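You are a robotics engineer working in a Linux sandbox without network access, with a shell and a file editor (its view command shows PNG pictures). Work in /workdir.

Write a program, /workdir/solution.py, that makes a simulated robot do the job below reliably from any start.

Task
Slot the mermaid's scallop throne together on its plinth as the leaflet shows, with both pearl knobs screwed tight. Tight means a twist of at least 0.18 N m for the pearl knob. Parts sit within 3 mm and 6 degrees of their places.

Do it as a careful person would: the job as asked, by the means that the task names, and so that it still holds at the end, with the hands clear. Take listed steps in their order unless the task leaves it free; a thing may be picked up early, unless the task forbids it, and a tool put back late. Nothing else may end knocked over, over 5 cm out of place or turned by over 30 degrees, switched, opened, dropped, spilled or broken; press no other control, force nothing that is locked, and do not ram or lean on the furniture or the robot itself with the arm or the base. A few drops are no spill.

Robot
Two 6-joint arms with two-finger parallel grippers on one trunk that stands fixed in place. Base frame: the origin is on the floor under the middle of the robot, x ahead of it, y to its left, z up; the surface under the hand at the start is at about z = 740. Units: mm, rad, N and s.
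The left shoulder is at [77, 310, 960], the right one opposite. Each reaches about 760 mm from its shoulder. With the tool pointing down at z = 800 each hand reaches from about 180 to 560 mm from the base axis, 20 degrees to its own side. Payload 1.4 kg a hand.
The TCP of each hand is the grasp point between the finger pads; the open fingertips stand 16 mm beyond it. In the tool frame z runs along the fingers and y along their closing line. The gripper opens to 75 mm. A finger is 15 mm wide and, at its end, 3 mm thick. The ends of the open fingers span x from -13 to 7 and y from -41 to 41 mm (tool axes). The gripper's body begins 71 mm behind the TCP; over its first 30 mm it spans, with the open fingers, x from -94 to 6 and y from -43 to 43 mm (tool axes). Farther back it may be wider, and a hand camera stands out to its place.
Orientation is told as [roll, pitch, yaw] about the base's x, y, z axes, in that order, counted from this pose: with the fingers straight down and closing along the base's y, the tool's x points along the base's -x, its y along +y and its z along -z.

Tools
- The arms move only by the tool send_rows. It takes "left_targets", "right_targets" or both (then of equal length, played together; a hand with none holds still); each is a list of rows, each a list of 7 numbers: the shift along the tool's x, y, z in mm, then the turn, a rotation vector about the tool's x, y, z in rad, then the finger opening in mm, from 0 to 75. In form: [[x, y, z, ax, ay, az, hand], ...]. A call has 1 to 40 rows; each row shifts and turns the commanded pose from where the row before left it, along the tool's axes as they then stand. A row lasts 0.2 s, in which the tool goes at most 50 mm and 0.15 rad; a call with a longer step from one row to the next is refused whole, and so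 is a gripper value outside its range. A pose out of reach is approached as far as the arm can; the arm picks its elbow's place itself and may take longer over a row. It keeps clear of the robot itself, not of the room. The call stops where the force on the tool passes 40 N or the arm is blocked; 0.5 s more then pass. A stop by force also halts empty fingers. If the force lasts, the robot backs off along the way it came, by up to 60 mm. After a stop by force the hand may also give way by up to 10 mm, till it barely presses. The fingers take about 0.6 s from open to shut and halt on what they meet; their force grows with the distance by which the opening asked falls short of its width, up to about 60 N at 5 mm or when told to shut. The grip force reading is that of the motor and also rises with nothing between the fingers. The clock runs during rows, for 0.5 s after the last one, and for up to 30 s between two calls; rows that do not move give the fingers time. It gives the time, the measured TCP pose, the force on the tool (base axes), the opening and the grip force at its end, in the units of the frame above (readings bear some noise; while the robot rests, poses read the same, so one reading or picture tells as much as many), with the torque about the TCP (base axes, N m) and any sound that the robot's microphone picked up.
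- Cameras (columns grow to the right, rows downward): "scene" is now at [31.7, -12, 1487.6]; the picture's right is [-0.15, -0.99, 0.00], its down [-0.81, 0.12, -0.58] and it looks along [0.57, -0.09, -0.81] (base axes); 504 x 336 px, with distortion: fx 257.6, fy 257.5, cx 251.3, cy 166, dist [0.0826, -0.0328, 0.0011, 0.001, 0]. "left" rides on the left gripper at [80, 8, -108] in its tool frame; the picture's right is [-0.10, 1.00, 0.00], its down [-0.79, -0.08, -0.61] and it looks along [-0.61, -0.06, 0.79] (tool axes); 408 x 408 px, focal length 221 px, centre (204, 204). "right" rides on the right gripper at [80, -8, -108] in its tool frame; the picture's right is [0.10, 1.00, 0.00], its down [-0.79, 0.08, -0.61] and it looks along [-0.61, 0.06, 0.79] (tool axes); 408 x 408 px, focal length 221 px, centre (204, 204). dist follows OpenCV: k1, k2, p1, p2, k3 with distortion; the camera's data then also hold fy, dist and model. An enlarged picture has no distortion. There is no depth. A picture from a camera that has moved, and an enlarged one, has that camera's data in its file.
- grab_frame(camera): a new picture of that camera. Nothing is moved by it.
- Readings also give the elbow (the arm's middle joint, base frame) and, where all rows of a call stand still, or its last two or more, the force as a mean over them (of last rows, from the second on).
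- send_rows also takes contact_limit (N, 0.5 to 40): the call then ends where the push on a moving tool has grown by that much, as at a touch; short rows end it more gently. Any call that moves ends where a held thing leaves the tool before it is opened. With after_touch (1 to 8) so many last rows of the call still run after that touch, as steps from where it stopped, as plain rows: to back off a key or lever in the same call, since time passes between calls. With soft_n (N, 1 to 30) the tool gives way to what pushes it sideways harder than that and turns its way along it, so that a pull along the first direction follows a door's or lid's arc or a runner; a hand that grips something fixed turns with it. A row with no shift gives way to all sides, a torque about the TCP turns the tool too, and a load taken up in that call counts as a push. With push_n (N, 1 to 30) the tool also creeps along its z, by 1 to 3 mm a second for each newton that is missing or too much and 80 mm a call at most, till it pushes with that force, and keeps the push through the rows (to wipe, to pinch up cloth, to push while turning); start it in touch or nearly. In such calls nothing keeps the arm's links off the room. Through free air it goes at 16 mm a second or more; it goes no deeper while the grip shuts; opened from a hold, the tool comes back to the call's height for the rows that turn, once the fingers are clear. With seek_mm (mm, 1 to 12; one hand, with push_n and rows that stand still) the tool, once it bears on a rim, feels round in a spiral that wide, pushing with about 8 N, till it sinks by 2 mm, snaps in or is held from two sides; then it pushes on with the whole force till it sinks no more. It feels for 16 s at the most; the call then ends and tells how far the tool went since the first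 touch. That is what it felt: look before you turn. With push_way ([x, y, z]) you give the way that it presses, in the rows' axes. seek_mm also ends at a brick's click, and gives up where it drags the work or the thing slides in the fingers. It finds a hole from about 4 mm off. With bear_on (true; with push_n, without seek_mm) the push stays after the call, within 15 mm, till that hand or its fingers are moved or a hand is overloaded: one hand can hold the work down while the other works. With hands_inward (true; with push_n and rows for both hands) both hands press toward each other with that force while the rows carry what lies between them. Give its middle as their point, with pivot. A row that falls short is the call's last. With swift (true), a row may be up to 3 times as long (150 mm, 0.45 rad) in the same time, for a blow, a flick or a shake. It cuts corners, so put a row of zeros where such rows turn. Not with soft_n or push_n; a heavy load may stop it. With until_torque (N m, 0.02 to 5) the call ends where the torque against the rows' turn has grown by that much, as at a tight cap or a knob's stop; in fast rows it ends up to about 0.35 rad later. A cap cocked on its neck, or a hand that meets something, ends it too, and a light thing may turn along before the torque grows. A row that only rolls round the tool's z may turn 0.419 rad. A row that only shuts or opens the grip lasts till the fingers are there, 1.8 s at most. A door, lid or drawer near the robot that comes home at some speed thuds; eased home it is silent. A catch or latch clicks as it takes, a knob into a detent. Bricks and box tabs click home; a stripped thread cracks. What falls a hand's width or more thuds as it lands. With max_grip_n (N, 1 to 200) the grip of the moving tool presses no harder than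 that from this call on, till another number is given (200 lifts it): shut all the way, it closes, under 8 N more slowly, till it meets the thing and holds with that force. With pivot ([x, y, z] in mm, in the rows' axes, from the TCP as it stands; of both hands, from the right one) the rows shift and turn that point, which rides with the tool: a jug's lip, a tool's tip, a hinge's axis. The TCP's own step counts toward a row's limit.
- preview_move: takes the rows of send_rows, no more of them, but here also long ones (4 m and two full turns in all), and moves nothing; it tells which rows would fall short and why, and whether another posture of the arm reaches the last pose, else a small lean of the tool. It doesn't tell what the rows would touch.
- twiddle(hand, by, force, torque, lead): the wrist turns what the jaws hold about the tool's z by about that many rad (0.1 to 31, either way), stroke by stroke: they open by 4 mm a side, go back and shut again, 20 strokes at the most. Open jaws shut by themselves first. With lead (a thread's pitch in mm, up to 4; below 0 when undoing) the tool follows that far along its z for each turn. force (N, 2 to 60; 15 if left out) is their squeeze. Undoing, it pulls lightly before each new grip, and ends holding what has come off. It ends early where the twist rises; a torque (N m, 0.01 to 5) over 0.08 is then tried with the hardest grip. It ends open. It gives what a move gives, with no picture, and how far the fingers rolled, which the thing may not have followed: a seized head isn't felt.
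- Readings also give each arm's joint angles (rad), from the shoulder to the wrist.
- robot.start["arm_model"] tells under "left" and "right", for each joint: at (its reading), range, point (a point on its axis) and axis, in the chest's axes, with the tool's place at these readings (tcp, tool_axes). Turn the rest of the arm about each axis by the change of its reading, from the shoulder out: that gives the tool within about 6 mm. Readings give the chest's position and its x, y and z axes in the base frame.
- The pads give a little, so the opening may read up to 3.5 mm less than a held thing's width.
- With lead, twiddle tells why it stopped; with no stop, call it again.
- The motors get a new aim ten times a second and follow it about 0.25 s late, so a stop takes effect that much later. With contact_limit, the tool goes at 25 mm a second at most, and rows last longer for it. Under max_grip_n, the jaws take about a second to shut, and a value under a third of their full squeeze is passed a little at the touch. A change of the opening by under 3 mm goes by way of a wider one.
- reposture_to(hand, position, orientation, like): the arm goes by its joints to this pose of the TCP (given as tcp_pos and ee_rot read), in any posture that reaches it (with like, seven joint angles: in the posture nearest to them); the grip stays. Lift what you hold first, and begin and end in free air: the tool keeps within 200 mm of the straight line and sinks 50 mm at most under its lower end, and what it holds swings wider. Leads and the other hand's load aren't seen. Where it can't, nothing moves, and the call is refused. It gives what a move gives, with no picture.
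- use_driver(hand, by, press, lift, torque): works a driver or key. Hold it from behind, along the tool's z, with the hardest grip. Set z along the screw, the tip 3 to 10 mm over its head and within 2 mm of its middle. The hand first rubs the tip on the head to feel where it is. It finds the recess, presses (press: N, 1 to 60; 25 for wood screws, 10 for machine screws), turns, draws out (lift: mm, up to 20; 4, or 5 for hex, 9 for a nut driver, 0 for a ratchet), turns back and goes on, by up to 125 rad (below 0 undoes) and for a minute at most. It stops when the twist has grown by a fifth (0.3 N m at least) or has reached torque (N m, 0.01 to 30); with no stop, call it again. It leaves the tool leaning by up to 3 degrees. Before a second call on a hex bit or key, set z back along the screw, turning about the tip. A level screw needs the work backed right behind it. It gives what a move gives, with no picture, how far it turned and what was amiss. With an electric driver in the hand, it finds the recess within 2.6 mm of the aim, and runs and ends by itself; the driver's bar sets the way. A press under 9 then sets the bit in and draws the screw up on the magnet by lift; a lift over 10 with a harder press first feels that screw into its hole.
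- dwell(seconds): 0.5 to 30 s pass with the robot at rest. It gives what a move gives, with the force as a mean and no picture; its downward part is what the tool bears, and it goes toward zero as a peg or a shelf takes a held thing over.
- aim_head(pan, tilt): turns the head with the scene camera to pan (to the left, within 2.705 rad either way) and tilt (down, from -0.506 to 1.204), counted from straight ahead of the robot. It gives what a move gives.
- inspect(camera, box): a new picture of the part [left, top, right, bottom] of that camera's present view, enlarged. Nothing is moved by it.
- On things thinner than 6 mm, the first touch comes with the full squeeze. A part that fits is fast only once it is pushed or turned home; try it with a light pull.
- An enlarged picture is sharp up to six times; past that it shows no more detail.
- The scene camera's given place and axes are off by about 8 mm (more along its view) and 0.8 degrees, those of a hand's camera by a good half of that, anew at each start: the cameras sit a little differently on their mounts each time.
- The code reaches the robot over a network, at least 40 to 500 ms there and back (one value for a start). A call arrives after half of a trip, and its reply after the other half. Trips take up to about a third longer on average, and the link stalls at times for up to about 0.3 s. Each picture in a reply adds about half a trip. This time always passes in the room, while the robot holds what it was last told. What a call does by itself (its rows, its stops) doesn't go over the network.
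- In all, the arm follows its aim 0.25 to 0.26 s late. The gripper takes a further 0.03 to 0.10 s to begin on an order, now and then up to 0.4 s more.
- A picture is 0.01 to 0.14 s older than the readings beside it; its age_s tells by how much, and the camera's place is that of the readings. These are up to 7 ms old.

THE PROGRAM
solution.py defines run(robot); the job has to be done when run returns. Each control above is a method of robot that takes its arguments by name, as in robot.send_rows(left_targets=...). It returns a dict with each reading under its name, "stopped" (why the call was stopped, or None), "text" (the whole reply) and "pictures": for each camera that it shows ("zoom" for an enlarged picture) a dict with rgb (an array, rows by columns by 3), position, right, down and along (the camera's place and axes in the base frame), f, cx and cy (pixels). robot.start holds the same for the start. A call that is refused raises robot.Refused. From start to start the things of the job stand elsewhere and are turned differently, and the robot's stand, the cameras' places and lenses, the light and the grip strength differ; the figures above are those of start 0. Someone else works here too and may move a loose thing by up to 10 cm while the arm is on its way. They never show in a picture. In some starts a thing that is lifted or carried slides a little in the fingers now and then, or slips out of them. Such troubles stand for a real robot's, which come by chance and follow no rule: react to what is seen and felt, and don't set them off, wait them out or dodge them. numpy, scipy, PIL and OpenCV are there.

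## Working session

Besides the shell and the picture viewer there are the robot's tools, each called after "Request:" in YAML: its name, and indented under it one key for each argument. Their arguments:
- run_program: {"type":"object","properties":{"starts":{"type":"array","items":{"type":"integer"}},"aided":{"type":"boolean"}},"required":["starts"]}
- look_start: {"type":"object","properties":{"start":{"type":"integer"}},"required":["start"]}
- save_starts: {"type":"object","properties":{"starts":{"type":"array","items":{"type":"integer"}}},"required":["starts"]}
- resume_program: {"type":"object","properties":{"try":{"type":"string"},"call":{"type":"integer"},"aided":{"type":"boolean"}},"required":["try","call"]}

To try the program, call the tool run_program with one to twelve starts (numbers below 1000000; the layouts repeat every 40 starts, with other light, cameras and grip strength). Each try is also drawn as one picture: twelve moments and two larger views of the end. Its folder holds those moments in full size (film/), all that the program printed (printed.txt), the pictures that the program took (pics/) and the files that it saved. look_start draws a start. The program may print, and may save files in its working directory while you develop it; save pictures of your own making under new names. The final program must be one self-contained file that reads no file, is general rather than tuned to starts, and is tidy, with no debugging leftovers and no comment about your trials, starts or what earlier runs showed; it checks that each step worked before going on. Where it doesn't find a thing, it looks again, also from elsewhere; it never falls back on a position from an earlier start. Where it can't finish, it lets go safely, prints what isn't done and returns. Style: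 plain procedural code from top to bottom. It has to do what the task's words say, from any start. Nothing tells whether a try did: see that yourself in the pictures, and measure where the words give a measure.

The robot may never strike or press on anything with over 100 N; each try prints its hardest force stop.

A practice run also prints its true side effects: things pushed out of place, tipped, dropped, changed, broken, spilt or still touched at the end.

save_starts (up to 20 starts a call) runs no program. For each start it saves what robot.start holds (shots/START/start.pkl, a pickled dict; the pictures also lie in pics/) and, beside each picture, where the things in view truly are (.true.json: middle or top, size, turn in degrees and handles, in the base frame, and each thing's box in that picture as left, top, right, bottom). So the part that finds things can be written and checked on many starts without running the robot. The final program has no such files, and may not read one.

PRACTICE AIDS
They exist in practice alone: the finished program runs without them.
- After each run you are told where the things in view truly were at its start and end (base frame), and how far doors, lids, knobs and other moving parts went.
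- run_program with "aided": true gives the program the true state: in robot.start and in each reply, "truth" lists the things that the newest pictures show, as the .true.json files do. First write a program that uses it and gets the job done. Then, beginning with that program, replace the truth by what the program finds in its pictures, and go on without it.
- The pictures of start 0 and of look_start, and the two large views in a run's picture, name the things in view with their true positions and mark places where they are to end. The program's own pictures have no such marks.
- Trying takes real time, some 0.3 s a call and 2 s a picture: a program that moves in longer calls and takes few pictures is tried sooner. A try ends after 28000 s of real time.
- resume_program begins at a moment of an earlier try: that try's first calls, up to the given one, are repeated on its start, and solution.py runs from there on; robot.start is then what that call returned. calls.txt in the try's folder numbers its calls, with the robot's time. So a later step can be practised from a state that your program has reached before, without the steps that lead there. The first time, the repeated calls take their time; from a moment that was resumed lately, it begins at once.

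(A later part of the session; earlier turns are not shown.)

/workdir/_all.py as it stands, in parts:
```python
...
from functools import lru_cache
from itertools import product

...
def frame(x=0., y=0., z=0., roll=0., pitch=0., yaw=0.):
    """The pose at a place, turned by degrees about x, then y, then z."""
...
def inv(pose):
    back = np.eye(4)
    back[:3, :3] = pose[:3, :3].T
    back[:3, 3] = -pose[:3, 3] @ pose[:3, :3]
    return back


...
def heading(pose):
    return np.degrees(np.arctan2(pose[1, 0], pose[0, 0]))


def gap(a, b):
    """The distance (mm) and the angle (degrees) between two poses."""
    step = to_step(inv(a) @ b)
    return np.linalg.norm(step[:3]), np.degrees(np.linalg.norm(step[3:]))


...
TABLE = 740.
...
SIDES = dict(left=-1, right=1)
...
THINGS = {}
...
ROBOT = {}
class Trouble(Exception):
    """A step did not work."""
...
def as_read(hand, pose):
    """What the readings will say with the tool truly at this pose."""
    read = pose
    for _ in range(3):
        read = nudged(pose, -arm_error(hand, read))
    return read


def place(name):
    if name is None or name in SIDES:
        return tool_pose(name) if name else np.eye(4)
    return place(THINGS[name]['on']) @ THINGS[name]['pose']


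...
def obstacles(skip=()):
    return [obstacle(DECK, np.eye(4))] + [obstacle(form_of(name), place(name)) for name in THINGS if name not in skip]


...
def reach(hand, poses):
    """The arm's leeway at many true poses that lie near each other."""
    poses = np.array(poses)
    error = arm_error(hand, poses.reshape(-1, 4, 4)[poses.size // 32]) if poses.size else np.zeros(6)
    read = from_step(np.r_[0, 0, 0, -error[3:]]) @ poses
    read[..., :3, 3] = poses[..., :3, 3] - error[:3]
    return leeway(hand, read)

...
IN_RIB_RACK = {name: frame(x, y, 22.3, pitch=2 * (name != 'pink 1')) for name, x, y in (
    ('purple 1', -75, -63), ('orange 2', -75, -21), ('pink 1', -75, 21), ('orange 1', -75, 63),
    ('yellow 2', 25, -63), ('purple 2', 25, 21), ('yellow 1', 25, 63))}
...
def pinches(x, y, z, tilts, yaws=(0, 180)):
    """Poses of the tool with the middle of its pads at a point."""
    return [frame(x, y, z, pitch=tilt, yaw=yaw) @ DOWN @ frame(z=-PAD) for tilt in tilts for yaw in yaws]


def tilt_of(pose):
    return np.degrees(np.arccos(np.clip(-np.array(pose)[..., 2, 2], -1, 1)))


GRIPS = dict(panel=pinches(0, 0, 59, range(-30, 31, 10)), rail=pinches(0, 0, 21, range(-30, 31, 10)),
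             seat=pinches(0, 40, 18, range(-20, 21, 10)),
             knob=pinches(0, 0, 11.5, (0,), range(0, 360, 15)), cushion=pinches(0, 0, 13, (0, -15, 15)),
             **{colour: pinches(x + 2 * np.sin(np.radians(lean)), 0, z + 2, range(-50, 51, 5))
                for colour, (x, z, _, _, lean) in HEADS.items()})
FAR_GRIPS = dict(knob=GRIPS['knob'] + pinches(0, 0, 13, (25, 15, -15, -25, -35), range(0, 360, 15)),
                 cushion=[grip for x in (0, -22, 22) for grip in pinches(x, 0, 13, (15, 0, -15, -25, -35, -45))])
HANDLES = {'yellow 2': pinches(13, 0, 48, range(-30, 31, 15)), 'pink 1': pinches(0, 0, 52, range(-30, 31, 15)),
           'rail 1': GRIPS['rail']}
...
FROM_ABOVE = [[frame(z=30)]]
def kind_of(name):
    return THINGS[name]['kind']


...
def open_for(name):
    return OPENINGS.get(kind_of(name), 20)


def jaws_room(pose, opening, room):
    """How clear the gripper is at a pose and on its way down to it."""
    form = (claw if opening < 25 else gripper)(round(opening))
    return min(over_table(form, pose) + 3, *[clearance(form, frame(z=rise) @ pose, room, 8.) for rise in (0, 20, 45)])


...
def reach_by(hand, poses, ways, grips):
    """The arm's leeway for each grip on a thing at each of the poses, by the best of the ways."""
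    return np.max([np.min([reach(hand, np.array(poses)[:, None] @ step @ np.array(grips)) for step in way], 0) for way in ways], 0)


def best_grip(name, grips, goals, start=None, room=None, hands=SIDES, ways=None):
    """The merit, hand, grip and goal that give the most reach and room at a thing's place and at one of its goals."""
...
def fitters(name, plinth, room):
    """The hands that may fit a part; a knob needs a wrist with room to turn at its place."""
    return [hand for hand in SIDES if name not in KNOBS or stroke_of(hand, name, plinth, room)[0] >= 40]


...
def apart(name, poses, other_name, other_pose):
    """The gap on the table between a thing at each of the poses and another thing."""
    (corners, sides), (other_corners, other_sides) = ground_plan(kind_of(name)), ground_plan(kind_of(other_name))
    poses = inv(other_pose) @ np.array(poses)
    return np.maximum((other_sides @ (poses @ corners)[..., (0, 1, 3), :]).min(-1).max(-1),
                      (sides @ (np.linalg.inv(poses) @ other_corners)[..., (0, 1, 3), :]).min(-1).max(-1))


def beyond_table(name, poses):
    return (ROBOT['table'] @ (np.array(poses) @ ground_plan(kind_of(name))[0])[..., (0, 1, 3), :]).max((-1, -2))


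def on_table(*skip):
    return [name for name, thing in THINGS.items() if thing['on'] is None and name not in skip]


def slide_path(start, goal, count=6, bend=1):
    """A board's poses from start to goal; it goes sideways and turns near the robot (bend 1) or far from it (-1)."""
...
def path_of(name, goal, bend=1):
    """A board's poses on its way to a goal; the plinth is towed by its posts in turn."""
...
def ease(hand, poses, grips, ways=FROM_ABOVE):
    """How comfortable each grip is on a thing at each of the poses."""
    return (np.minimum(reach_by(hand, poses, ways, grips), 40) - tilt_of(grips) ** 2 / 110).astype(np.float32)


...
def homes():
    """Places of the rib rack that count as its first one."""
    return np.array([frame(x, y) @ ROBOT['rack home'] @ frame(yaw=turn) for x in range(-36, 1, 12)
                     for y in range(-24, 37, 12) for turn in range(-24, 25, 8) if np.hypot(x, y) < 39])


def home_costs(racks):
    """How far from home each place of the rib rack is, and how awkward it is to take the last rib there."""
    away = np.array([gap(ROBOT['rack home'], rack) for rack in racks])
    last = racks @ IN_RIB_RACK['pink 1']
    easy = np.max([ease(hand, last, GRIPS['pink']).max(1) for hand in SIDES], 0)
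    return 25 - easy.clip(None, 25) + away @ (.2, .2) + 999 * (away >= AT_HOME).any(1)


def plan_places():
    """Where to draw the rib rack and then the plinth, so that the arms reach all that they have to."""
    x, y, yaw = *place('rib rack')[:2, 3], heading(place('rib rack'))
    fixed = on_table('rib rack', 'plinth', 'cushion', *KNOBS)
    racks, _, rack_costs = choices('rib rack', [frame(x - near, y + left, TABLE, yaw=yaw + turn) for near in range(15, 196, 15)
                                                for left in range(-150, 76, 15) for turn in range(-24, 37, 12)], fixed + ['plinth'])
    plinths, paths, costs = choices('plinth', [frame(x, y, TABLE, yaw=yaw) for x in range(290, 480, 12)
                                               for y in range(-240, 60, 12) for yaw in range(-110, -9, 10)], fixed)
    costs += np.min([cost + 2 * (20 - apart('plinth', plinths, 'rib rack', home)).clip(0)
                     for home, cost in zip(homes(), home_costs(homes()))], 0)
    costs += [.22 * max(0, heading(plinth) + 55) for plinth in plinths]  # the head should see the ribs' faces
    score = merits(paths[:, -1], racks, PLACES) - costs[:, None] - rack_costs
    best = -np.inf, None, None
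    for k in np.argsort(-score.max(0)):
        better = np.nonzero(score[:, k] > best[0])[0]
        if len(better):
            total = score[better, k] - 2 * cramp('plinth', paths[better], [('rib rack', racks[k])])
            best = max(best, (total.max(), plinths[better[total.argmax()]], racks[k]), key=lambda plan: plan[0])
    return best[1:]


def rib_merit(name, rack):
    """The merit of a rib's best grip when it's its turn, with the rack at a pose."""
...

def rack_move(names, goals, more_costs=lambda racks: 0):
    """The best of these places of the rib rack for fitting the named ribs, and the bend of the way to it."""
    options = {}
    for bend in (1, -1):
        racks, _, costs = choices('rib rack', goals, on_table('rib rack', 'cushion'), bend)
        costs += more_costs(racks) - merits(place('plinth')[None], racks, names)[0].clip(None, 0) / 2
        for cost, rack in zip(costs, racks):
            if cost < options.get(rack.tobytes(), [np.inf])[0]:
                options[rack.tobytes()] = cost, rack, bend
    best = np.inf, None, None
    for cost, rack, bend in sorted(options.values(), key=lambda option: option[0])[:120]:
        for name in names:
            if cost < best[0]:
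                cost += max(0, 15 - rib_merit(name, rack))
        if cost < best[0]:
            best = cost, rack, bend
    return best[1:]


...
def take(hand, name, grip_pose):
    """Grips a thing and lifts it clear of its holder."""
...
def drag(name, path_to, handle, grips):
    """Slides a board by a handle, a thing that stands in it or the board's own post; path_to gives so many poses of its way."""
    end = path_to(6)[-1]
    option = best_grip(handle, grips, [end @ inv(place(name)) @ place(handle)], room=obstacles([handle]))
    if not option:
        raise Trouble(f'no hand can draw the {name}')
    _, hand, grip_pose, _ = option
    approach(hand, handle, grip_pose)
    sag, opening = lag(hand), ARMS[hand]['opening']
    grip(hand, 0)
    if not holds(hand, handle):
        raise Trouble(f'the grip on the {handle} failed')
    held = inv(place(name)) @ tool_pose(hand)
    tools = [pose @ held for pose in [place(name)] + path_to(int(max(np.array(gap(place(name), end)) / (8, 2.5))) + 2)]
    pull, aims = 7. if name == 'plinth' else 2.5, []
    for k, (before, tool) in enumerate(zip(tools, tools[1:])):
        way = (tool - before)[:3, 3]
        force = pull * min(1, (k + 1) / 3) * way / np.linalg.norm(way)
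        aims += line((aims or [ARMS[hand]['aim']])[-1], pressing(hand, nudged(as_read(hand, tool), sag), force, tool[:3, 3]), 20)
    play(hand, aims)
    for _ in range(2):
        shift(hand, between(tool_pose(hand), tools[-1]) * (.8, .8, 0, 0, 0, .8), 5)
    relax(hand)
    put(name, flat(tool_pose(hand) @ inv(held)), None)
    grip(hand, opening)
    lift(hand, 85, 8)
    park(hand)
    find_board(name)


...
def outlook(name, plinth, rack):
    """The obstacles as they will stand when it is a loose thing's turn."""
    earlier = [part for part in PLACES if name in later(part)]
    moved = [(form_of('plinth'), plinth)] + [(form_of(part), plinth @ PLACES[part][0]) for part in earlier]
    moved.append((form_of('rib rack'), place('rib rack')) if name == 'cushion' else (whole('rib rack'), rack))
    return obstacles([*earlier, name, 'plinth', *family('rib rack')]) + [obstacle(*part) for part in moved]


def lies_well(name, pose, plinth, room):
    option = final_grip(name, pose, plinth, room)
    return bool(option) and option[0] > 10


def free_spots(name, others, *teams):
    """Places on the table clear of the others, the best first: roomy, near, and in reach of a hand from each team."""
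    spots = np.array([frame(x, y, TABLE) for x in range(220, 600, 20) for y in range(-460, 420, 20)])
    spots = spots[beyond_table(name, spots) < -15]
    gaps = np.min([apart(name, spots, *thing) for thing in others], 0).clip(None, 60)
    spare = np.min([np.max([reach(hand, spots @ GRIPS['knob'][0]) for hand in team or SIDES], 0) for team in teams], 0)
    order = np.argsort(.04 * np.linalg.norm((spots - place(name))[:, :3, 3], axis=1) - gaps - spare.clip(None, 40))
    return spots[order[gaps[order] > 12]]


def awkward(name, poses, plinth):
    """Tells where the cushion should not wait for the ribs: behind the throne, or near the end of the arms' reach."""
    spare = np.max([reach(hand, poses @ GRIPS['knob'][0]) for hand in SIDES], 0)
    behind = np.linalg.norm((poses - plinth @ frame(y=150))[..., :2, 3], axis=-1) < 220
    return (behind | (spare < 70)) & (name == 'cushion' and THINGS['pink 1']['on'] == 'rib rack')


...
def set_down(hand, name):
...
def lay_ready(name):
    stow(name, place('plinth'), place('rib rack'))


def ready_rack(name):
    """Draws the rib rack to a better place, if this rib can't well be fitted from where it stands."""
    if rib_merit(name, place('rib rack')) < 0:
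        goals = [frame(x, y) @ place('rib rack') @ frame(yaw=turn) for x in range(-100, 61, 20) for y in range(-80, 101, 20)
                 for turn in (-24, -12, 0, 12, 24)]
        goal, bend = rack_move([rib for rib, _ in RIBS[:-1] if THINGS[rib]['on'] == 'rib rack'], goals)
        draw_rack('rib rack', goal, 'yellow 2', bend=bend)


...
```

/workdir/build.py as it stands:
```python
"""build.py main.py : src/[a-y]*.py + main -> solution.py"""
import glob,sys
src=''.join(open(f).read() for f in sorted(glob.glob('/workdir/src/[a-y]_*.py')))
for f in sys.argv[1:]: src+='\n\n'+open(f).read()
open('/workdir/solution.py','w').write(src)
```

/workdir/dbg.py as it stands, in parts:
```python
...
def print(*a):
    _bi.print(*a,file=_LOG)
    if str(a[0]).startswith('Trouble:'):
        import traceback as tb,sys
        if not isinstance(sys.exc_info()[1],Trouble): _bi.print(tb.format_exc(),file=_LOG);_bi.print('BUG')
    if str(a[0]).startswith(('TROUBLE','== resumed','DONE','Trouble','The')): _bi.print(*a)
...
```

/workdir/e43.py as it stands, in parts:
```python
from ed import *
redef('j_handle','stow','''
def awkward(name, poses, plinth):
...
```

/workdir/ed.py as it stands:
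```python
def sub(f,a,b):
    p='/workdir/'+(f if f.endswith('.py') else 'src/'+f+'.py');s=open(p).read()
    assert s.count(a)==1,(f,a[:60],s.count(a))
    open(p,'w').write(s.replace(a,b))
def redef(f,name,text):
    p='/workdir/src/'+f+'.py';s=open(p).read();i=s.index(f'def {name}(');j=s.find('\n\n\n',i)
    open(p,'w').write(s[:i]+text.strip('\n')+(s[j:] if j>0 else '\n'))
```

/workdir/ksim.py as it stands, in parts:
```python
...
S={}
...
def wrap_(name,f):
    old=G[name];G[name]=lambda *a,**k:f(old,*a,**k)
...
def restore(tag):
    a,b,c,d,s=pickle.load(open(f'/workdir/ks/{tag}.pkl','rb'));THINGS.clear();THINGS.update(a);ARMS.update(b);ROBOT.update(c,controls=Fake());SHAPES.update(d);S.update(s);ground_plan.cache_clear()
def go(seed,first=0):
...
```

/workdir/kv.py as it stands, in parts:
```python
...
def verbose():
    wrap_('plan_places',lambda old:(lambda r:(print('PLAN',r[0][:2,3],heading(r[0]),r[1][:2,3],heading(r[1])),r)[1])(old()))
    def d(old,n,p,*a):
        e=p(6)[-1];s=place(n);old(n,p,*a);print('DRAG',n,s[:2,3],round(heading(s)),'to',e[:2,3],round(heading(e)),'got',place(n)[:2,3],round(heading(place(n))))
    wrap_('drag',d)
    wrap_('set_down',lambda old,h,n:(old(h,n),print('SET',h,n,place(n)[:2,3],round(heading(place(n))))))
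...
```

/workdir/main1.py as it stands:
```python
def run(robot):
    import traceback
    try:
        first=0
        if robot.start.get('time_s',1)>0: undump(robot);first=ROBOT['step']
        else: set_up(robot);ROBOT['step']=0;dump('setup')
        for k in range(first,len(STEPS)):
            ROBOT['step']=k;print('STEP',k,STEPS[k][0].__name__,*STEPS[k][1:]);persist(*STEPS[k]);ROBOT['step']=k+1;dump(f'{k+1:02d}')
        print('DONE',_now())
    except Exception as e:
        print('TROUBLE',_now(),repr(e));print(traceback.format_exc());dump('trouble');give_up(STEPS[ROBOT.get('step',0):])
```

View /workdir/v/a.png

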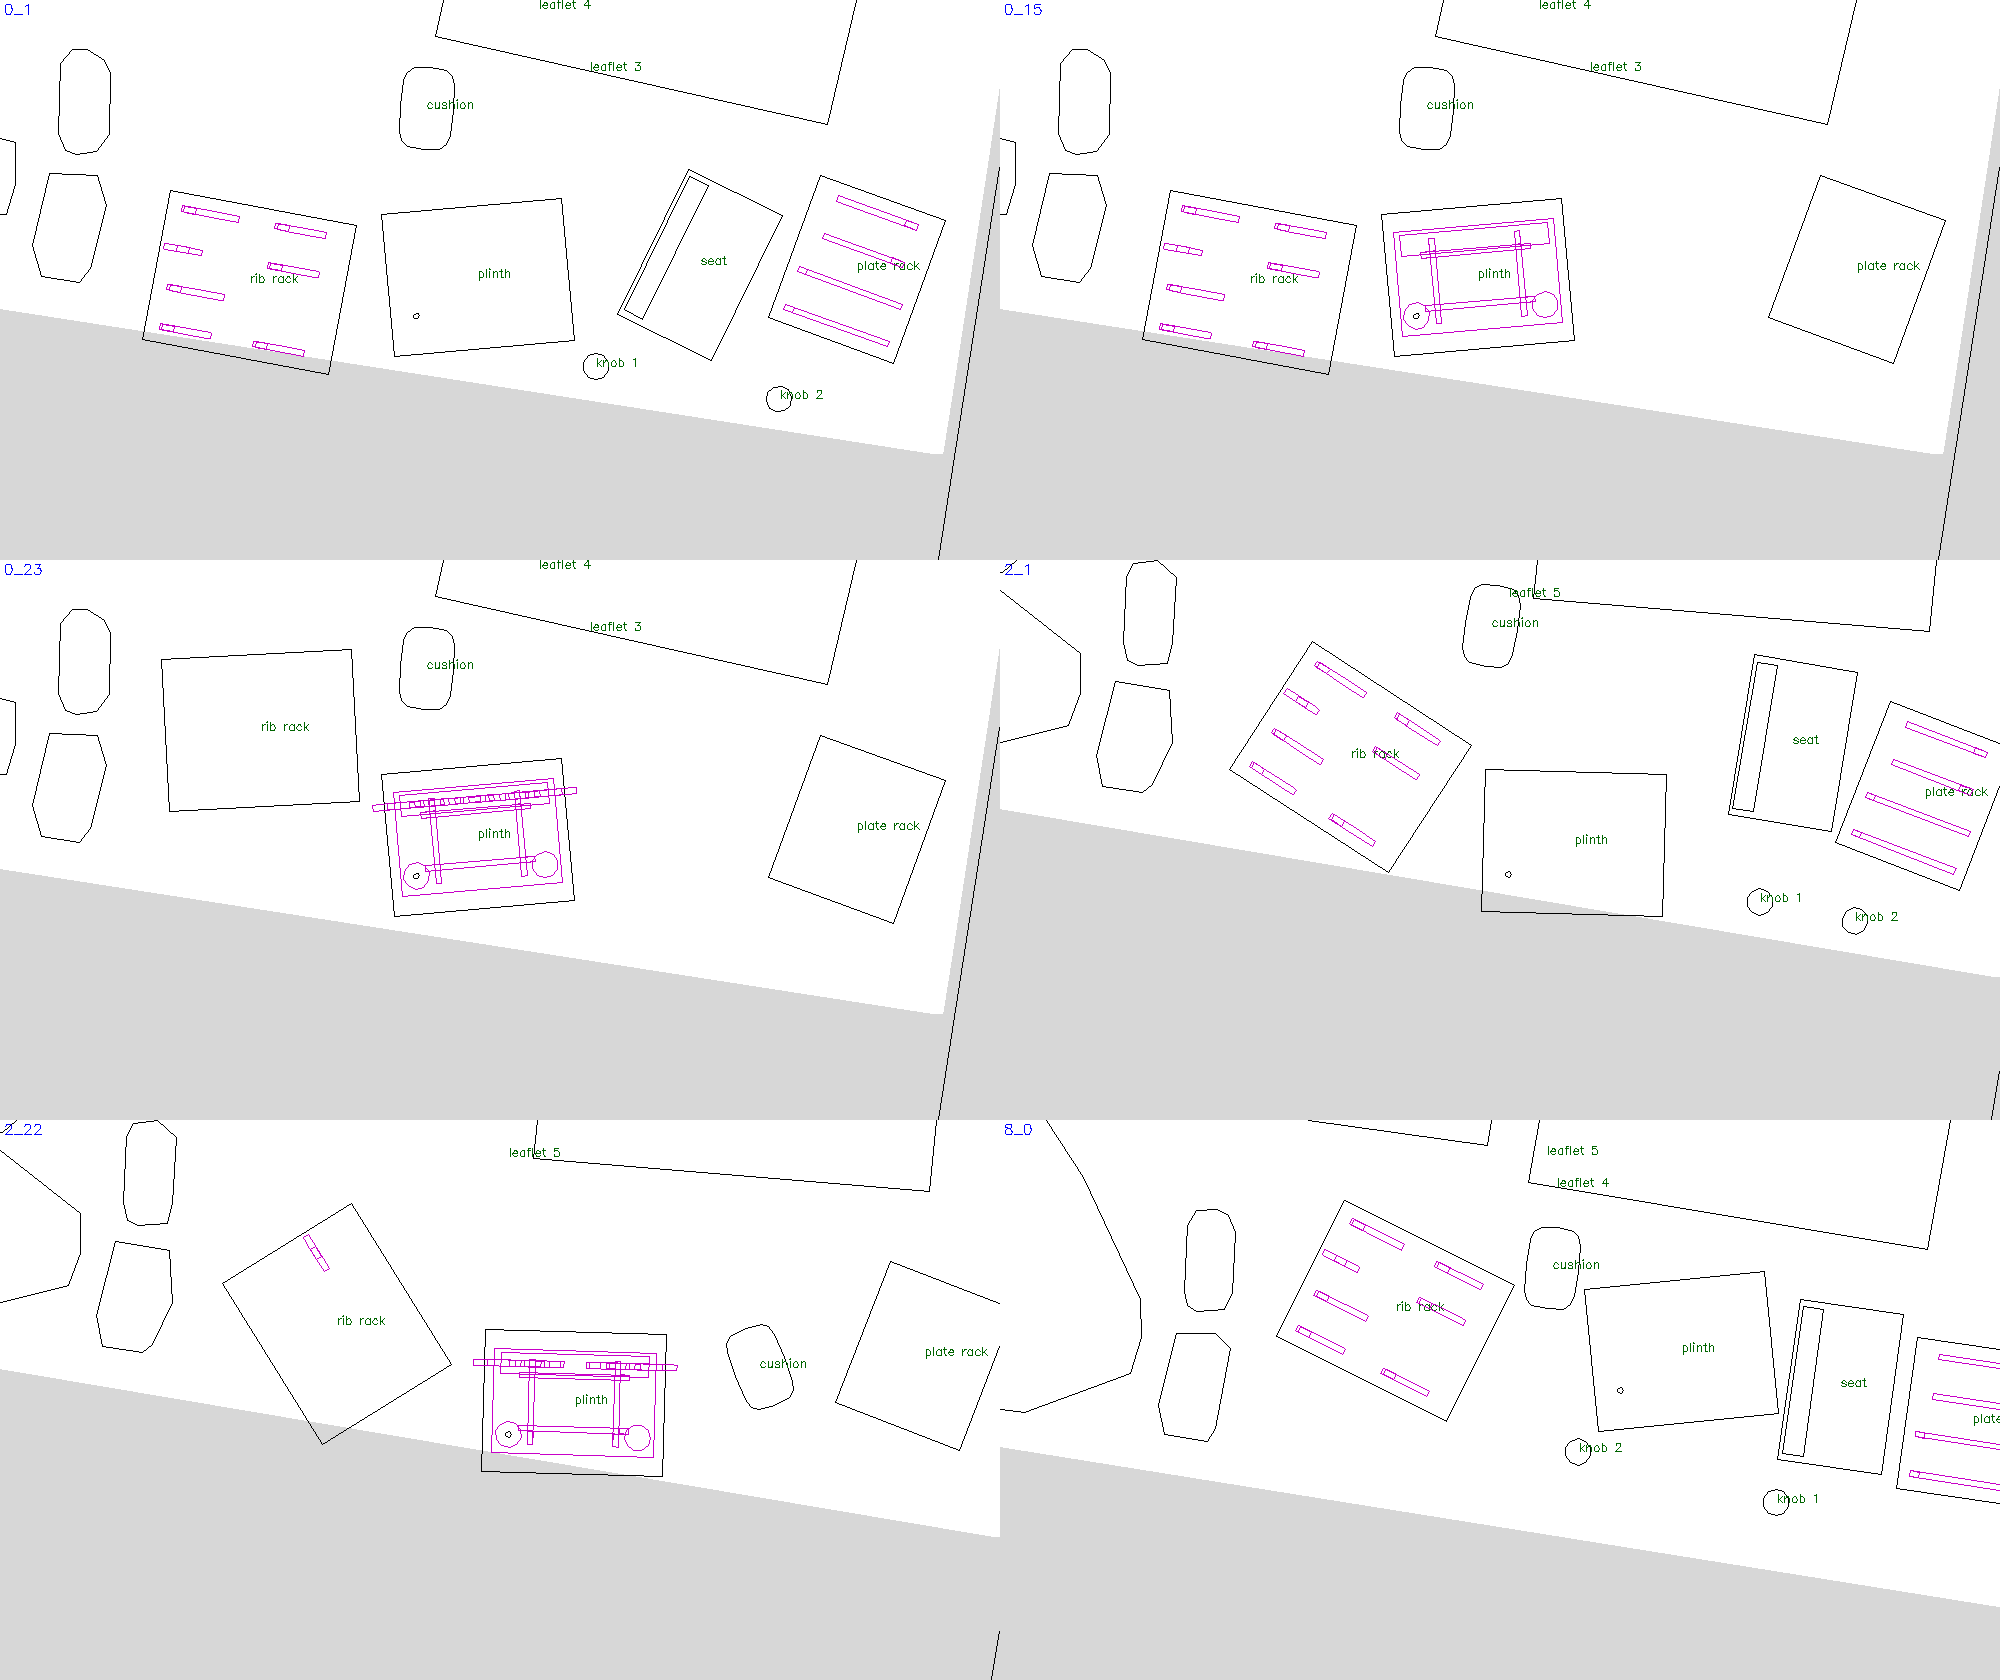

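```bash
cd /workdir && cat > t34.py <<'EOF'
from kv import *
verbose()
def bg(old,n,grips,goals,*a,**k):
    r=old(n,grips,goals,*a,**k)
    if sys._getframe(2).f_code.co_name=='stow': C.append((goals[0][:2,3].round().tolist() if goals else None,bool(r)))
    return r
C=[];wrap_('best_grip',bg)
for tag in sys.argv[1:]:
    restore(tag);C.clear();S['push']=0;name='cushion';start=place(name)
    grips=np.array(FAR_GRIPS[name]);now=obstacles([name])
    print(tag,start[:2,3],'room',np.array([jaws_room(start@g,75,now) for g in grips]).round()[:12])
    for h in SIDES: print(h,reach_by(h,[start],FROM_ABOVE,grips)[0].round().astype(int))
    lay_ready(name);print(len(C),sum(c[1] for c in C),[c for c in C if c[0]][:8])
EOF
python3 t34.py 0_1 0_15 | cut -c1-260 | head -30; cat > t35.py <<'EOF'
from kv import *
verbose()
wrap_('rack_move',lambda old,*a:(lambda r:(print('MOVE',a[0],r[0][:2,3],round(heading(r[0])),r[1],'home',ROBOT['rack home'][:2,3],round(heading(ROBOT['rack home']))),r)[1])(old(*a)))
go(2,16)
EOF
timeout 400 python3 t35.py | cut -c1-200 | head -50
```

```text
0_1 [585.88  30.58] room [-13.   6.   8.   8.   6. -10.   6. -14.   5. -16.  -6. -17.]
left [-162  -74 -104  -77  -44  -84   -3 -124   36 -162   72 -198 -141  -72  -84  -75  -23  -81   17 -103   56 -142   92 -178 -183  -76 -125  -79  -64 -104  -23 -145   16 -183   53 -219]
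right [-176  -36 -128  -60  -77 -111  -43 -145  -10 -178   21 -209 -158  -33 -110  -44  -61  -94  -27 -127    5 -159   36 -190 -194  -39 -145  -77  -94 -128  -60 -163  -26 -196    6 -227]
35 19 [([540.0, 40.0], True), ([560.0, 20.0], True), ([540.0, 20.0], True), ([560.0, 40.0], True), ([560.0, 0.0], True), ([540.0, 0.0], True), ([580.0, 20.0], True), ([560.0, -20.0], True)]
0_15 [585.88  30.58] room [-13.   2.   8.   8.  -0. -10. -17. -14. -13. -16. -14. -17.]
left [-161  -73 -103  -77  -43  -83   -2 -123   37 -161   73 -197 -140  -71  -83  -75  -22  -81   18 -102   57 -141   93 -177 -182  -75 -124  -78  -63 -103  -22 -144   17 -182   54 -218]
right [-176  -36 -128  -60  -77 -111  -43 -145  -10 -177   21 -209 -157  -33 -110  -44  -61  -94  -28 -127    5 -159   36 -190 -194  -39 -145  -77  -94 -128  -60 -163  -26 -196    6 -227]
0 0 []
MOVE ['orange 1', 'orange 2', 'yellow 1', 'yellow 2'] [492.2  130.79] -147 1 home [588.29 128.32] -99
DRAG rib rack [492.2  110.79] -123 to [492.2  136.39] -152 got [496.19 145.89] -151
DRAG rib rack [496.19 145.89] -151 to [488.2  122.79] -148 got [485.11 125.38] -148
MOVE ['pink 1'] [576.29 140.32] -75 1 home [588.29 128.32] -99
MOVE ['pink 1'] [576.29 140.32] -75 1 home [588.29 128.32] -99
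MOVE ['pink 1'] [576.29 140.32] -75 1 home [588.29 128.32] -99
MOVE ['pink 1'] [576.29 140.32] -75 1 home [588.29 128.32] -99
MOVE ['pink 1'] [576.29 140.32] -75 1 home [588.29 128.32] -99
MOVE ['pink 1'] [576.29 140.32] -75 1 home [588.29 128.32] -99
MOVE ['pink 1'] [576.29 140.32] -75 1 home [588.29 128.32] -99
MOVE ['pink 1'] [576.29 140.32] -75 1 home [588.29 128.32] -99
== 2 FAILED at 22 fit ('pink 1',) plinth [ 402. -124.] -92 drags 14 sim 1025 real 28
     [22] Trouble: no hand can draw the rib rack 
```

```bash
cd /workdir && cat > e45.py <<'EOF'
from ed import *
sub('a_geometry',"from itertools import product","from itertools import chain, islice, product")
redef('j_handle','free_spots','''
def free_spots(name, start, others, *teams):
    """Places on the table clear of the others, the best first: roomy, near, and in reach of a hand from each team."""
    spots = np.array([frame(x, y, TABLE) for x in range(220, 600, 20) for y in range(-460, 420, 20)])
    spots = spots[beyond_table(name, spots) < -15]
    gaps = np.min([apart(name, spots, *thing) for thing in others], 0).clip(None, 60)
    spare = np.min([np.max([reach(hand, spots @ GRIPS['knob'][0]) for hand in team or SIDES], 0) for team in teams], 0)
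    order = np.argsort(.04 * np.linalg.norm((spots - start)[:, :3, 3], axis=1) - gaps - spare.clip(None, 40))
    return spots[order[gaps[order] > 4]]
''')
redef('j_handle','stow','''
def moves_of(name, start, others, margin, plinth, then):
    """The hands, grips and goals that take a loose thing from start to a free spot, the best spots first."""
    now = obstacles([name])
    grips = np.array([grip for grip in FAR_GRIPS[kind_of(name)] if jaws_room(start @ grip, open_for(name), now) > 1])
    movers = [hand for hand in SIDES if len(grips) and reach_by(hand, [start], FROM_ABOVE, grips).max() > 6]
    spots = free_spots(name, start, others, movers, fitters(name, plinth, then))
    for free in spots[np.argsort(awkward(name, spots, plinth), kind='stable')] if movers else ():
        goals = [free @ frame(yaw=heading(start) + turn) for turn in (0, 30, -30, 60, -60, 90, -90)]
        goals = [goal for goal in goals
                 if beyond_table(name, goal) < -10 and min(apart(name, goal, *thing) for thing in others) > margin]
        move = best_grip(name, grips, goals, start, now, movers)
        if move:
            yield move[1:]


def stow(name, plinth, rack):
    """If need be, moves a loose thing out of the boards' ways, or to where a hand can take it up upright at its turn.

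    A thing that lies far off may take two moves for that.
    """
    start, then = place(name), outlook(name, plinth, rack)
    swept = [(board, pose) for board, goal in (('plinth', plinth), ('rib rack', rack))
             for pose in path_of(board, goal) if gap(place(board), goal)[0] > 1]
    in_the_way = any(apart(name, start, board, pose) < min(apart(name, start, board, place(board)) - 4, 14) for board, pose in swept)
    may_stay = not in_the_way and lies_well(name, start, plinth, then)
    if may_stay and not awkward(name, start, plinth):
        return
    others = swept + [(thing, place(thing)) for thing in on_table(name)] + [('rib rack', ROBOT['rack home'])]

    def moves(pose, count):
        return islice(moves_of(name, pose, others, 18 if swept or may_stay else 8, plinth, then), count)

    def good(move):
        return not (may_stay and awkward(name, move[2], plinth)) and lies_well(name, move[2], plinth, then)

    plans = chain(([move] for move in moves(start, 60) if good(move)),
                  ([first, move] for first in moves(start, 0 if may_stay else 40) for move in moves(first[2], 12) if good(move)),
                  ([move] for move in moves(start, 1) if in_the_way))
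    for hand, grip_pose, THINGS[name]['spot'] in next(plans, ()):
        take(hand, name, grip_pose)
        set_down(hand, name)
''')
sub('i_plan','def plan_places():','''def return_costs(racks):
    """How hard it would be to draw the rib rack home from each of its places."""
    easy = np.max([ease(hand, racks @ IN_RIB_RACK['pink 1'], HANDLES['pink 1']).max(1) for hand in SIDES], 0)
    turns = np.array([gap(ROBOT['rack home'], rack)[1] for rack in racks])
    return 3 * (18 - easy).clip(0) + (turns - 30).clip(0)


def plan_places():''')
sub('i_plan','def rack_move(names, goals, more_costs=lambda racks: 0):','def rack_move(names, goals, more_costs):')
sub('n_job',"if THINGS[rib]['on'] == 'rib rack'], goals)","if THINGS[rib]['on'] == 'rib rack'], goals, return_costs)")
EOF
python3 e45.py; cat > t36.py <<'EOF'
from kv import *
verbose()
for a in sys.argv[1:]:
    s,k=map(int,a.split(':'));go(s,k) if k else go(s)
EOF
(timeout 500 python3 t36.py 0:1 2:16 > a1.txt 2>&1 & timeout 500 python3 t36.py 8:0 > a2.txt 2>&1; wait); cat a1.txt a2.txt | cut -c1-200 | head -60
```

```text
SET left cushion [540.  40.] 25
SET right cushion [ 500. -180.] -5
SET right cushion [ 460. -220.] -5
DRAG rib rack [402.9  217.45] -101 to [533.49 202.87] -78 got [528.66 202.86] -76
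== 0 OK plinth [408. -23.] -85 drags 3 sim 1031 real 52
     [6] merit seat -4 right 20
DRAG rib rack [492.2  110.79] -123 to [492.2  156.39] -140 got [496.19 165.89] -139
DRAG rib rack [496.19 165.89] -139 to [488.2  142.79] -136 got [485.11 145.38] -136
== 2 FAILED at 22 fit ('pink 1',) plinth [ 402. -124.] -92 drags 14 sim 1025 real 24
     [22] Trouble: no hand can draw the rib rack 
PLAN [ 350. -216.] -80.0 [364.24  18.65] -92.6637734990094
SET right knob 1 [ 260. -400.] -90
SET right knob 2 [ 240. -460.] -90
DRAG rib rack [499.24  63.65] -117 to [358.64  13.05] -88 got [359.67   6.49] -87
DRAG rib rack [359.67   6.49] -87 to [363.21  25.2 ] -94 got [362.25  24.58] -93
DRAG plinth [ 456.57 -237.21] -84 to [ 350. -216.] -80 got [ 356.46 -219.25] -91
DRAG plinth [ 356.46 -219.25] -91 to [ 350. -216.] -80 got [ 355.83 -218.07] -72
SET right cushion [ 460. -400.] -7
DRAG rib rack [362.25  24.58] -93 to [504.84  69.25] -92 got [513.33  69.38] -91
DRAG rib rack [513.33  69.38] -91 to [491.24  63.52] -94 got [494.38  63.06] -94
== 8 OK plinth [ 356. -218.] -72 drags 6 sim 1028 real 84
```

```bash
cd /workdir && cat > t37.py <<'EOF'
from kv import *
restore('2_22');n='pink 1'
goal,bend=rack_move([n],homes(),home_costs);print(goal[:2,3],heading(goal),home_costs(goal[None]),rib_merit(n,goal))
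G_=pinches(0,0,52,range(-50,51,10))
print('tilt',np.array([tilt_of(g) for g in G_]).round().astype(int))
for p in [place('rib rack')]+slide_path(place('rib rack'),goal,4,bend):
    q=p@THINGS[n]['pose'];print(q[:2,3].round(),reach_by('left',[q],FROM_ABOVE,G_)[0].round().astype(int))
room=obstacles([n]);print([round(jaws_room(q@g,13,room)) for g in G_])
EOF
python3 t37.py | cut -c1-200 | head -20
```

```text
[576.29 140.32] -75.45591976709595 [8.42] 9.64765449815295
tilt [50 50 40 40 30 30 20 20 10 10  0  0 10 10 20 20 30 30 40 40 50 50]
[554. 182.] [ -90   86  -66   73  -42   52  -30   30   -9    7   -1  -16    4  -39    9  -62   11  -84   12 -106   10 -125]
[549. 202.] [-52  41 -38  38 -28  33  -5  25  16  15  25   5  33 -11  39 -21  42 -35  42 -50  40 -66]
[549. 214.] [-10 -31   8 -16  15   5  17  13  16  16  14  17  10  16   4  14 -14   9 -20  -4 -28 -21]
[558. 218.] [ 41 -52  36 -38  29 -28  20 -20   9   9  -7  20 -16  29 -30  36 -45  40 -61  42 -77  41]
[578. 218.] [  49  -88   36  -67   22  -47    7  -27   -9  -15  -27    7  -45   22  -63   29  -81   33  -99   36 -117   37]
[8, 8, 8, 8, 8, 8, 8, 8, 8, 8, 8, 8, 8, 8, 8, 8, 8, 8, 8, 8, 8, 8]
```

```bash
cd /workdir && cat > e46.py <<'EOF'
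from ed import *
sub('j_handle','''    """Slides a board by a handle, a thing that stands in it or the board's own post; path_to gives so many poses of its way."""
    end = path_to(6)[-1]
    option = best_grip(handle, grips, [end @ inv(place(name)) @ place(handle)], room=obstacles([handle]))
    if not option:
        raise Trouble(f'no hand can draw the {name}')
''','''    """Slides a board by a handle, which is a thing that stands in it or the board's own post.

    path_to gives so many poses of its way; where no grip lasts to the end, the board goes a part of that way.
    """
    count = int(max(np.array(gap(place(name), path_to(6)[-1])) / (8, 2.5))) + 2
    for steps in (count, count // 2, count // 4 + 1):
        end = path_to(count)[steps - 1] @ inv(place(name)) @ place(handle)
        option = best_grip(handle, grips, [end], room=obstacles([handle]))
        if option:
            break
    else:
        raise Trouble(f'no hand can draw the {name}')
''')
sub('j_handle',"path_to(int(max(np.array(gap(place(name), end)) / (8, 2.5))) + 2)]","path_to(count)[:steps]]")
sub('i_plan',"'pink 1': pinches(0, 0, 52, range(-30, 31, 15))","'pink 1': pinches(0, 0, 52, range(-40, 41, 10))")
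sub('j_handle',"""    for _ in range(3):
        if (np.array(gap(place(name), goal)) < slack).all():""","""    for _ in range(4):
        if (np.array(gap(place(name), goal)) < slack).all():""")
EOF
python3 e46.py; timeout 300 python3 t36.py 2:22 2:16 | cut -c1-200 | head -30
python3 build.py dbg.py main1.py && rm -rf src_039 && cp -r src src_039 && (nohup python3 ksim.py 0 1 2 3 4 5 6 7 8 9 20 21 22 24 25 27 28 29 30 > k1.txt 2>&1 & nohup python3 ksim.py 10 11 12 13 14 15 16 17 18 19 31 32 34 35 36 37 38 39 > k2.txt 2>&1 &)
```

```text
DRAG rib rack [485.11 145.38] -136 to [581.89 136.77] -71 got [514.41 130.19] -92
DRAG rib rack [514.41 130.19] -92 to [584.29 146.9 ] -69 got [590.33 146.86] -70
DRAG rib rack [590.33 146.86] -70 to [570.25 140.35] -74 got [569.94 135.34] -76
== 2 OK plinth [ 402. -124.] -92 drags 9 sim 1149 real 7
     [22] near left hand -9.5 ['pink 1']
DRAG rib rack [492.2  110.79] -123 to [492.2  156.39] -140 got [496.19 165.89] -139
DRAG rib rack [496.19 165.89] -139 to [488.2  142.79] -136 got [485.11 145.38] -136
DRAG rib rack [485.11 145.38] -136 to [581.89 136.77] -71 got [514.41 130.19] -92
DRAG rib rack [514.41 130.19] -92 to [584.29 146.9 ] -69 got [590.33 146.86] -70
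DRAG rib rack [590.33 146.86] -70 to [570.25 140.35] -74 got [569.94 135.34] -76
== 2 OK plinth [ 402. -124.] -92 drags 9 sim 1149 real 21
     [22] near left hand -9.5 ['pink 1']
```

Request:
run_program:
  starts: [41,44,45,47]

```text
start 41: the program ran to its end; ended at 1529 s after 889 calls; force stops 0; side effects: none; picture: runs/039_start41/film.png
truly, at the start (base frame, mm): throne plinth middle [476.0, -107.0, 789.0], turned -104.0 degrees; teal side panel middle [445.0, -404.0, 783.0], turned -89.0 degrees; blue cross rail middle [361.0, -406.0, 763.0], turned -89.0 degrees; teal side panel middle [487.0, -403.0, 783.0], turned -89.0 degrees; blue cross rail middle [403.0, -405.0, 763.0], turned -89.0 degrees; throne seat middle [435.0, -265.0, 751.0], turned -9.0 degrees; pink shell rib middle [545.0, 290.0, 808.0], turned -99.0 degrees; yellow shell rib middle [568.0, 167.0, 803.0], turned -99.0 degrees; yellow shell rib middle [443.0, 187.0, 803.0], turned -99.0 degrees; orange shell rib middle [500.0, 275.0, 792.0], turned -99.0 degrees; orange shell rib middle [583.0, 262.0, 792.0], turned -99.0 degrees; purple shell rib middle [526.0, 173.0, 780.0], turned -99.0 degrees; purple shell rib middle [459.0, 285.0, 780.0], turned -99.0 degrees; red velvet cushion middle [556.0, 55.0, 749.0], turned -13.0 degrees; pearl knob middle [328.0, -7.0, 752.0], turned 26.0 degrees; pearl knob middle [400.0, 29.0, 752.0], turned -121.0 degrees
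truly, at the end (base frame, mm): throne plinth middle [369.0, -18.0, 789.0], turned -82.0 degrees; teal side panel middle [363.0, 26.0, 785.0], turned 8.0 degrees; teal side panel middle [375.0, -63.0, 785.0], turned 8.0 degrees; throne seat middle [370.0, -19.0, 831.0], turned -82.0 degrees; pink shell rib middle [409.0, -13.0, 889.0], turned 97.0 degrees; yellow shell rib middle [415.0, -52.0, 884.0], turned -82.0 degrees; yellow shell rib middle [404.0, 26.0, 884.0], turned 98.0 degrees; orange shell rib middle [400.0, 50.0, 873.0], turned 98.0 degrees; orange shell rib middle [419.0, -76.0, 873.0], turned -82.0 degrees; purple shell rib middle [398.0, 68.0, 860.0], turned 98.0 degrees; purple shell rib middle [421.0, -94.0, 860.0], turned -82.0 degrees; red velvet cushion middle [362.0, -18.0, 836.0], turned 98.0 degrees; pearl knob middle [325.0, 44.0, 839.0], turned -80.0 degrees; pearl knob middle [344.0, -90.0, 839.0], turned 166.0 degrees; panel rack middle [424.0, -405.0, 748.0], turned -89.0 degrees; tail fabric middle [434.0, 429.0, 748.0], turned -13.0 degrees
Trouble: the knob 2 is not where it was
DONE [1526s #889]

start 44: the program ran to its end; ended at 1583 s after 868 calls; force stops 0; side effects: none; picture: runs/039_start44/film.png
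truly, at the start (base frame, mm): throne plinth middle [507.0, -135.0, 789.0], turned -85.0 degrees; teal side panel middle [455.0, -442.0, 783.0], turned -88.0 degrees; blue cross rail middle [372.0, -444.0, 763.0], turned -88.0 degrees; teal side panel middle [497.0, -441.0, 783.0], turned -88.0 degrees; blue cross rail middle [414.0, -443.0, 763.0], turned -88.0 degrees; throne seat middle [471.0, -300.0, 751.0], turned -9.0 degrees; pink shell rib middle [580.0, 255.0, 808.0], turned -99.0 degrees; yellow shell rib middle [603.0, 132.0, 803.0], turned -99.0 degrees; yellow shell rib middle [479.0, 151.0, 803.0], turned -99.0 degrees; orange shell rib middle [535.0, 240.0, 792.0], turned -99.0 degrees; orange shell rib middle [618.0, 227.0, 792.0], turned -99.0 degrees; purple shell rib middle [561.0, 138.0, 780.0], turned -99.0 degrees; purple shell rib middle [494.0, 250.0, 780.0], turned -99.0 degrees; red velvet cushion middle [592.0, 18.0, 749.0], turned -7.0 degrees; pearl knob middle [423.0, 18.0, 752.0], turned 40.0 degrees; pearl knob middle [459.0, 50.0, 752.0], turned -110.0 degrees
truly, at the end (base frame, mm): throne plinth middle [392.0, -6.0, 789.0], turned -75.0 degrees; teal side panel middle [380.0, 37.0, 785.0], turned 15.0 degrees; teal side panel middle [404.0, -50.0, 785.0], turned 15.0 degrees; throne seat middle [392.0, -6.0, 831.0], turned -75.0 degrees; pink shell rib middle [431.0, 5.0, 889.0], turned -75.0 degrees; yellow shell rib middle [441.0, -34.0, 884.0], turned -75.0 degrees; yellow shell rib middle [421.0, 43.0, 884.0], turned 105.0 degrees; orange shell rib middle [414.0, 66.0, 873.0], turned 105.0 degrees; orange shell rib middle [447.0, -57.0, 873.0], turned -75.0 degrees; purple shell rib middle [410.0, 83.0, 860.0], turned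 105.0 degrees; purple shell rib middle [452.0, -74.0, 860.0], turned -75.0 degrees; red velvet cushion middle [384.0, -9.0, 836.0], turned 105.0 degrees; pearl knob middle [375.0, -81.0, 839.0], turned -11.0 degrees; pearl knob middle [340.0, 51.0, 839.0], turned -101.0 degrees; panel rack middle [434.0, -443.0, 748.0], turned -88.0 degrees; tail fabric middle [469.0, 394.0, 748.0], turned -13.0 degrees
DONE [1580s #868]

start 45: the program ran to its end; ended at 1943 s after 1174 calls; force stops 0; side effects: none; picture: runs/039_start45/film.png
truly, at the start (base frame, mm): throne plinth middle [504.0, -140.0, 789.0], turned -107.0 degrees; teal side panel middle [428.0, -449.0, 783.0], turned -116.0 degrees; blue cross rail middle [353.0, -412.0, 763.0], turned -116.0 degrees; teal side panel middle [466.0, -468.0, 783.0], turned -116.0 degrees; blue cross rail middle [391.0, -430.0, 763.0], turned -116.0 degrees; throne seat middle [471.0, -300.0, 751.0], turned -9.0 degrees; pink shell rib middle [580.0, 255.0, 808.0], turned -99.0 degrees; yellow shell rib middle [603.0, 131.0, 803.0], turned -99.0 degrees; yellow shell rib middle [479.0, 151.0, 803.0], turned -99.0 degrees; orange shell rib middle [535.0, 240.0, 792.0], turned -99.0 degrees; orange shell rib middle [618.0, 227.0, 792.0], turned -99.0 degrees; purple shell rib middle [562.0, 138.0, 780.0], turned -99.0 degrees; purple shell rib middle [494.0, 250.0, 780.0], turned -99.0 degrees; red velvet cushion middle [592.0, 18.0, 749.0], turned -7.0 degrees; pearl knob middle [437.0, 20.0, 752.0], turned 153.0 degrees; pearl knob middle [356.0, -2.0, 752.0], turned -55.0 degrees
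truly, at the end (base frame, mm): throne plinth middle [402.0, -91.0, 789.0], turned -83.0 degrees; teal side panel middle [396.0, -46.0, 785.0], turned -173.0 degrees; teal side panel middle [407.0, -136.0, 785.0], turned 7.0 degrees; throne seat middle [402.0, -91.0, 831.0], turned -83.0 degrees; pink shell rib middle [442.0, -87.0, 889.0], turned 97.0 degrees; yellow shell rib middle [447.0, -126.0, 884.0], turned -83.0 degrees; yellow shell rib middle [437.0, -47.0, 884.0], turned 97.0 degrees; orange shell rib middle [434.0, -23.0, 873.0], turned 97.0 degrees; orange shell rib middle [450.0, -150.0, 873.0], turned -83.0 degrees; purple shell rib middle [432.0, -6.0, 860.0], turned 97.0 degrees; purple shell rib middle [452.0, -168.0, 860.0], turned -83.0 degrees; red velvet cushion middle [395.0, -93.0, 836.0], turned 97.0 degrees; pearl knob middle [359.0, -27.0, 839.0], turned 144.0 degrees; pearl knob middle [375.0, -163.0, 839.0], turned 12.0 degrees; panel rack middle [409.0, -440.0, 748.0], turned -116.0 degrees; tail fabric middle [469.0, 394.0, 748.0], turned -13.0 degrees
Trouble: the orange 2 does not go in
Trouble: the yellow 2 does not go in
Trouble: the yellow 2 does not go in
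DONE [1941s #1174]

start 47: the program ran to its end; ended at 620 s after 312 calls; force stops 0; side effects: th knob on the floor; picture: runs/039_start47/film.png
truly, at the start (base frame, mm): throne plinth middle [455.0, -92.0, 789.0], turned -107.0 degrees; teal side panel middle [392.0, -417.0, 783.0], turned -108.0 degrees; blue cross rail middle [313.0, -391.0, 763.0], turned -108.0 degrees; teal side panel middle [432.0, -430.0, 783.0], turned -108.0 degrees; blue cross rail middle [352.0, -404.0, 763.0], turned -108.0 degrees; throne seat middle [435.0, -265.0, 751.0], turned -9.0 degrees; pink shell rib middle [545.0, 290.0, 808.0], turned -99.0 degrees; yellow shell rib middle [568.0, 167.0, 803.0], turned -99.0 degrees; yellow shell rib middle [443.0, 187.0, 803.0], turned -99.0 degrees; orange shell rib middle [500.0, 275.0, 792.0], turned -99.0 degrees; orange shell rib middle [583.0, 262.0, 792.0], turned -99.0 degrees; purple shell rib middle [526.0, 173.0, 780.0], turned -99.0 degrees; purple shell rib middle [459.0, 285.0, 780.0], turned -99.0 degrees; red velvet cushion middle [557.0, 53.0, 749.0], turned -7.0 degrees; pearl knob middle [343.0, 6.0, 752.0], turned 161.0 degrees; pearl knob middle [372.0, 130.0, 752.0], turned -26.0 degrees
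truly, at the end (base frame, mm): throne plinth middle [382.0, -34.0, 789.0], turned -70.0 degrees; teal side panel middle [367.0, 8.0, 785.0], turned -160.0 degrees; blue cross rail middle [313.0, -390.0, 763.0], turned -108.0 degrees; teal side panel middle [427.0, -427.0, 783.0], turned -108.0 degrees; blue cross rail middle [353.0, -404.0, 763.0], turned -108.0 degrees; throne seat middle [435.0, -265.0, 751.0], turned -9.0 degrees; pink shell rib middle [438.0, 286.0, 808.0], turned -101.0 degrees; yellow shell rib middle [460.0, 162.0, 803.0], turned -101.0 degrees; yellow shell rib middle [335.0, 186.0, 803.0], turned -101.0 degrees; orange shell rib middle [396.0, 272.0, 792.0], turned -101.0 degrees; orange shell rib middle [479.0, 256.0, 792.0], turned -101.0 degrees; purple shell rib middle [419.0, 169.0, 780.0], turned -101.0 degrees; purple shell rib middle [356.0, 284.0, 780.0], turned -101.0 degrees; red velvet cushion middle [500.0, -433.0, 749.0], turned -96.0 degrees; pearl knob middle [263.0, -231.0, 752.0], turned 34.0 degrees; panel rack middle [373.0, -410.0, 748.0], turned -108.0 degrees
Trouble: the knob 2 is not where it was
Trouble: the fingers do not get round the panel 2
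Trouble: the knob 2 is not found
Trouble: the knob 2 is not found
Trouble: the knob 2 is not found
Trouble: the knob 2 is not found
Trouble: the knob 2 is not found
Trouble: the knob 2 is not found
Trouble: the knob 2 is not found
TROUBLE [618s #310] Trouble('the attempts are used up')
```

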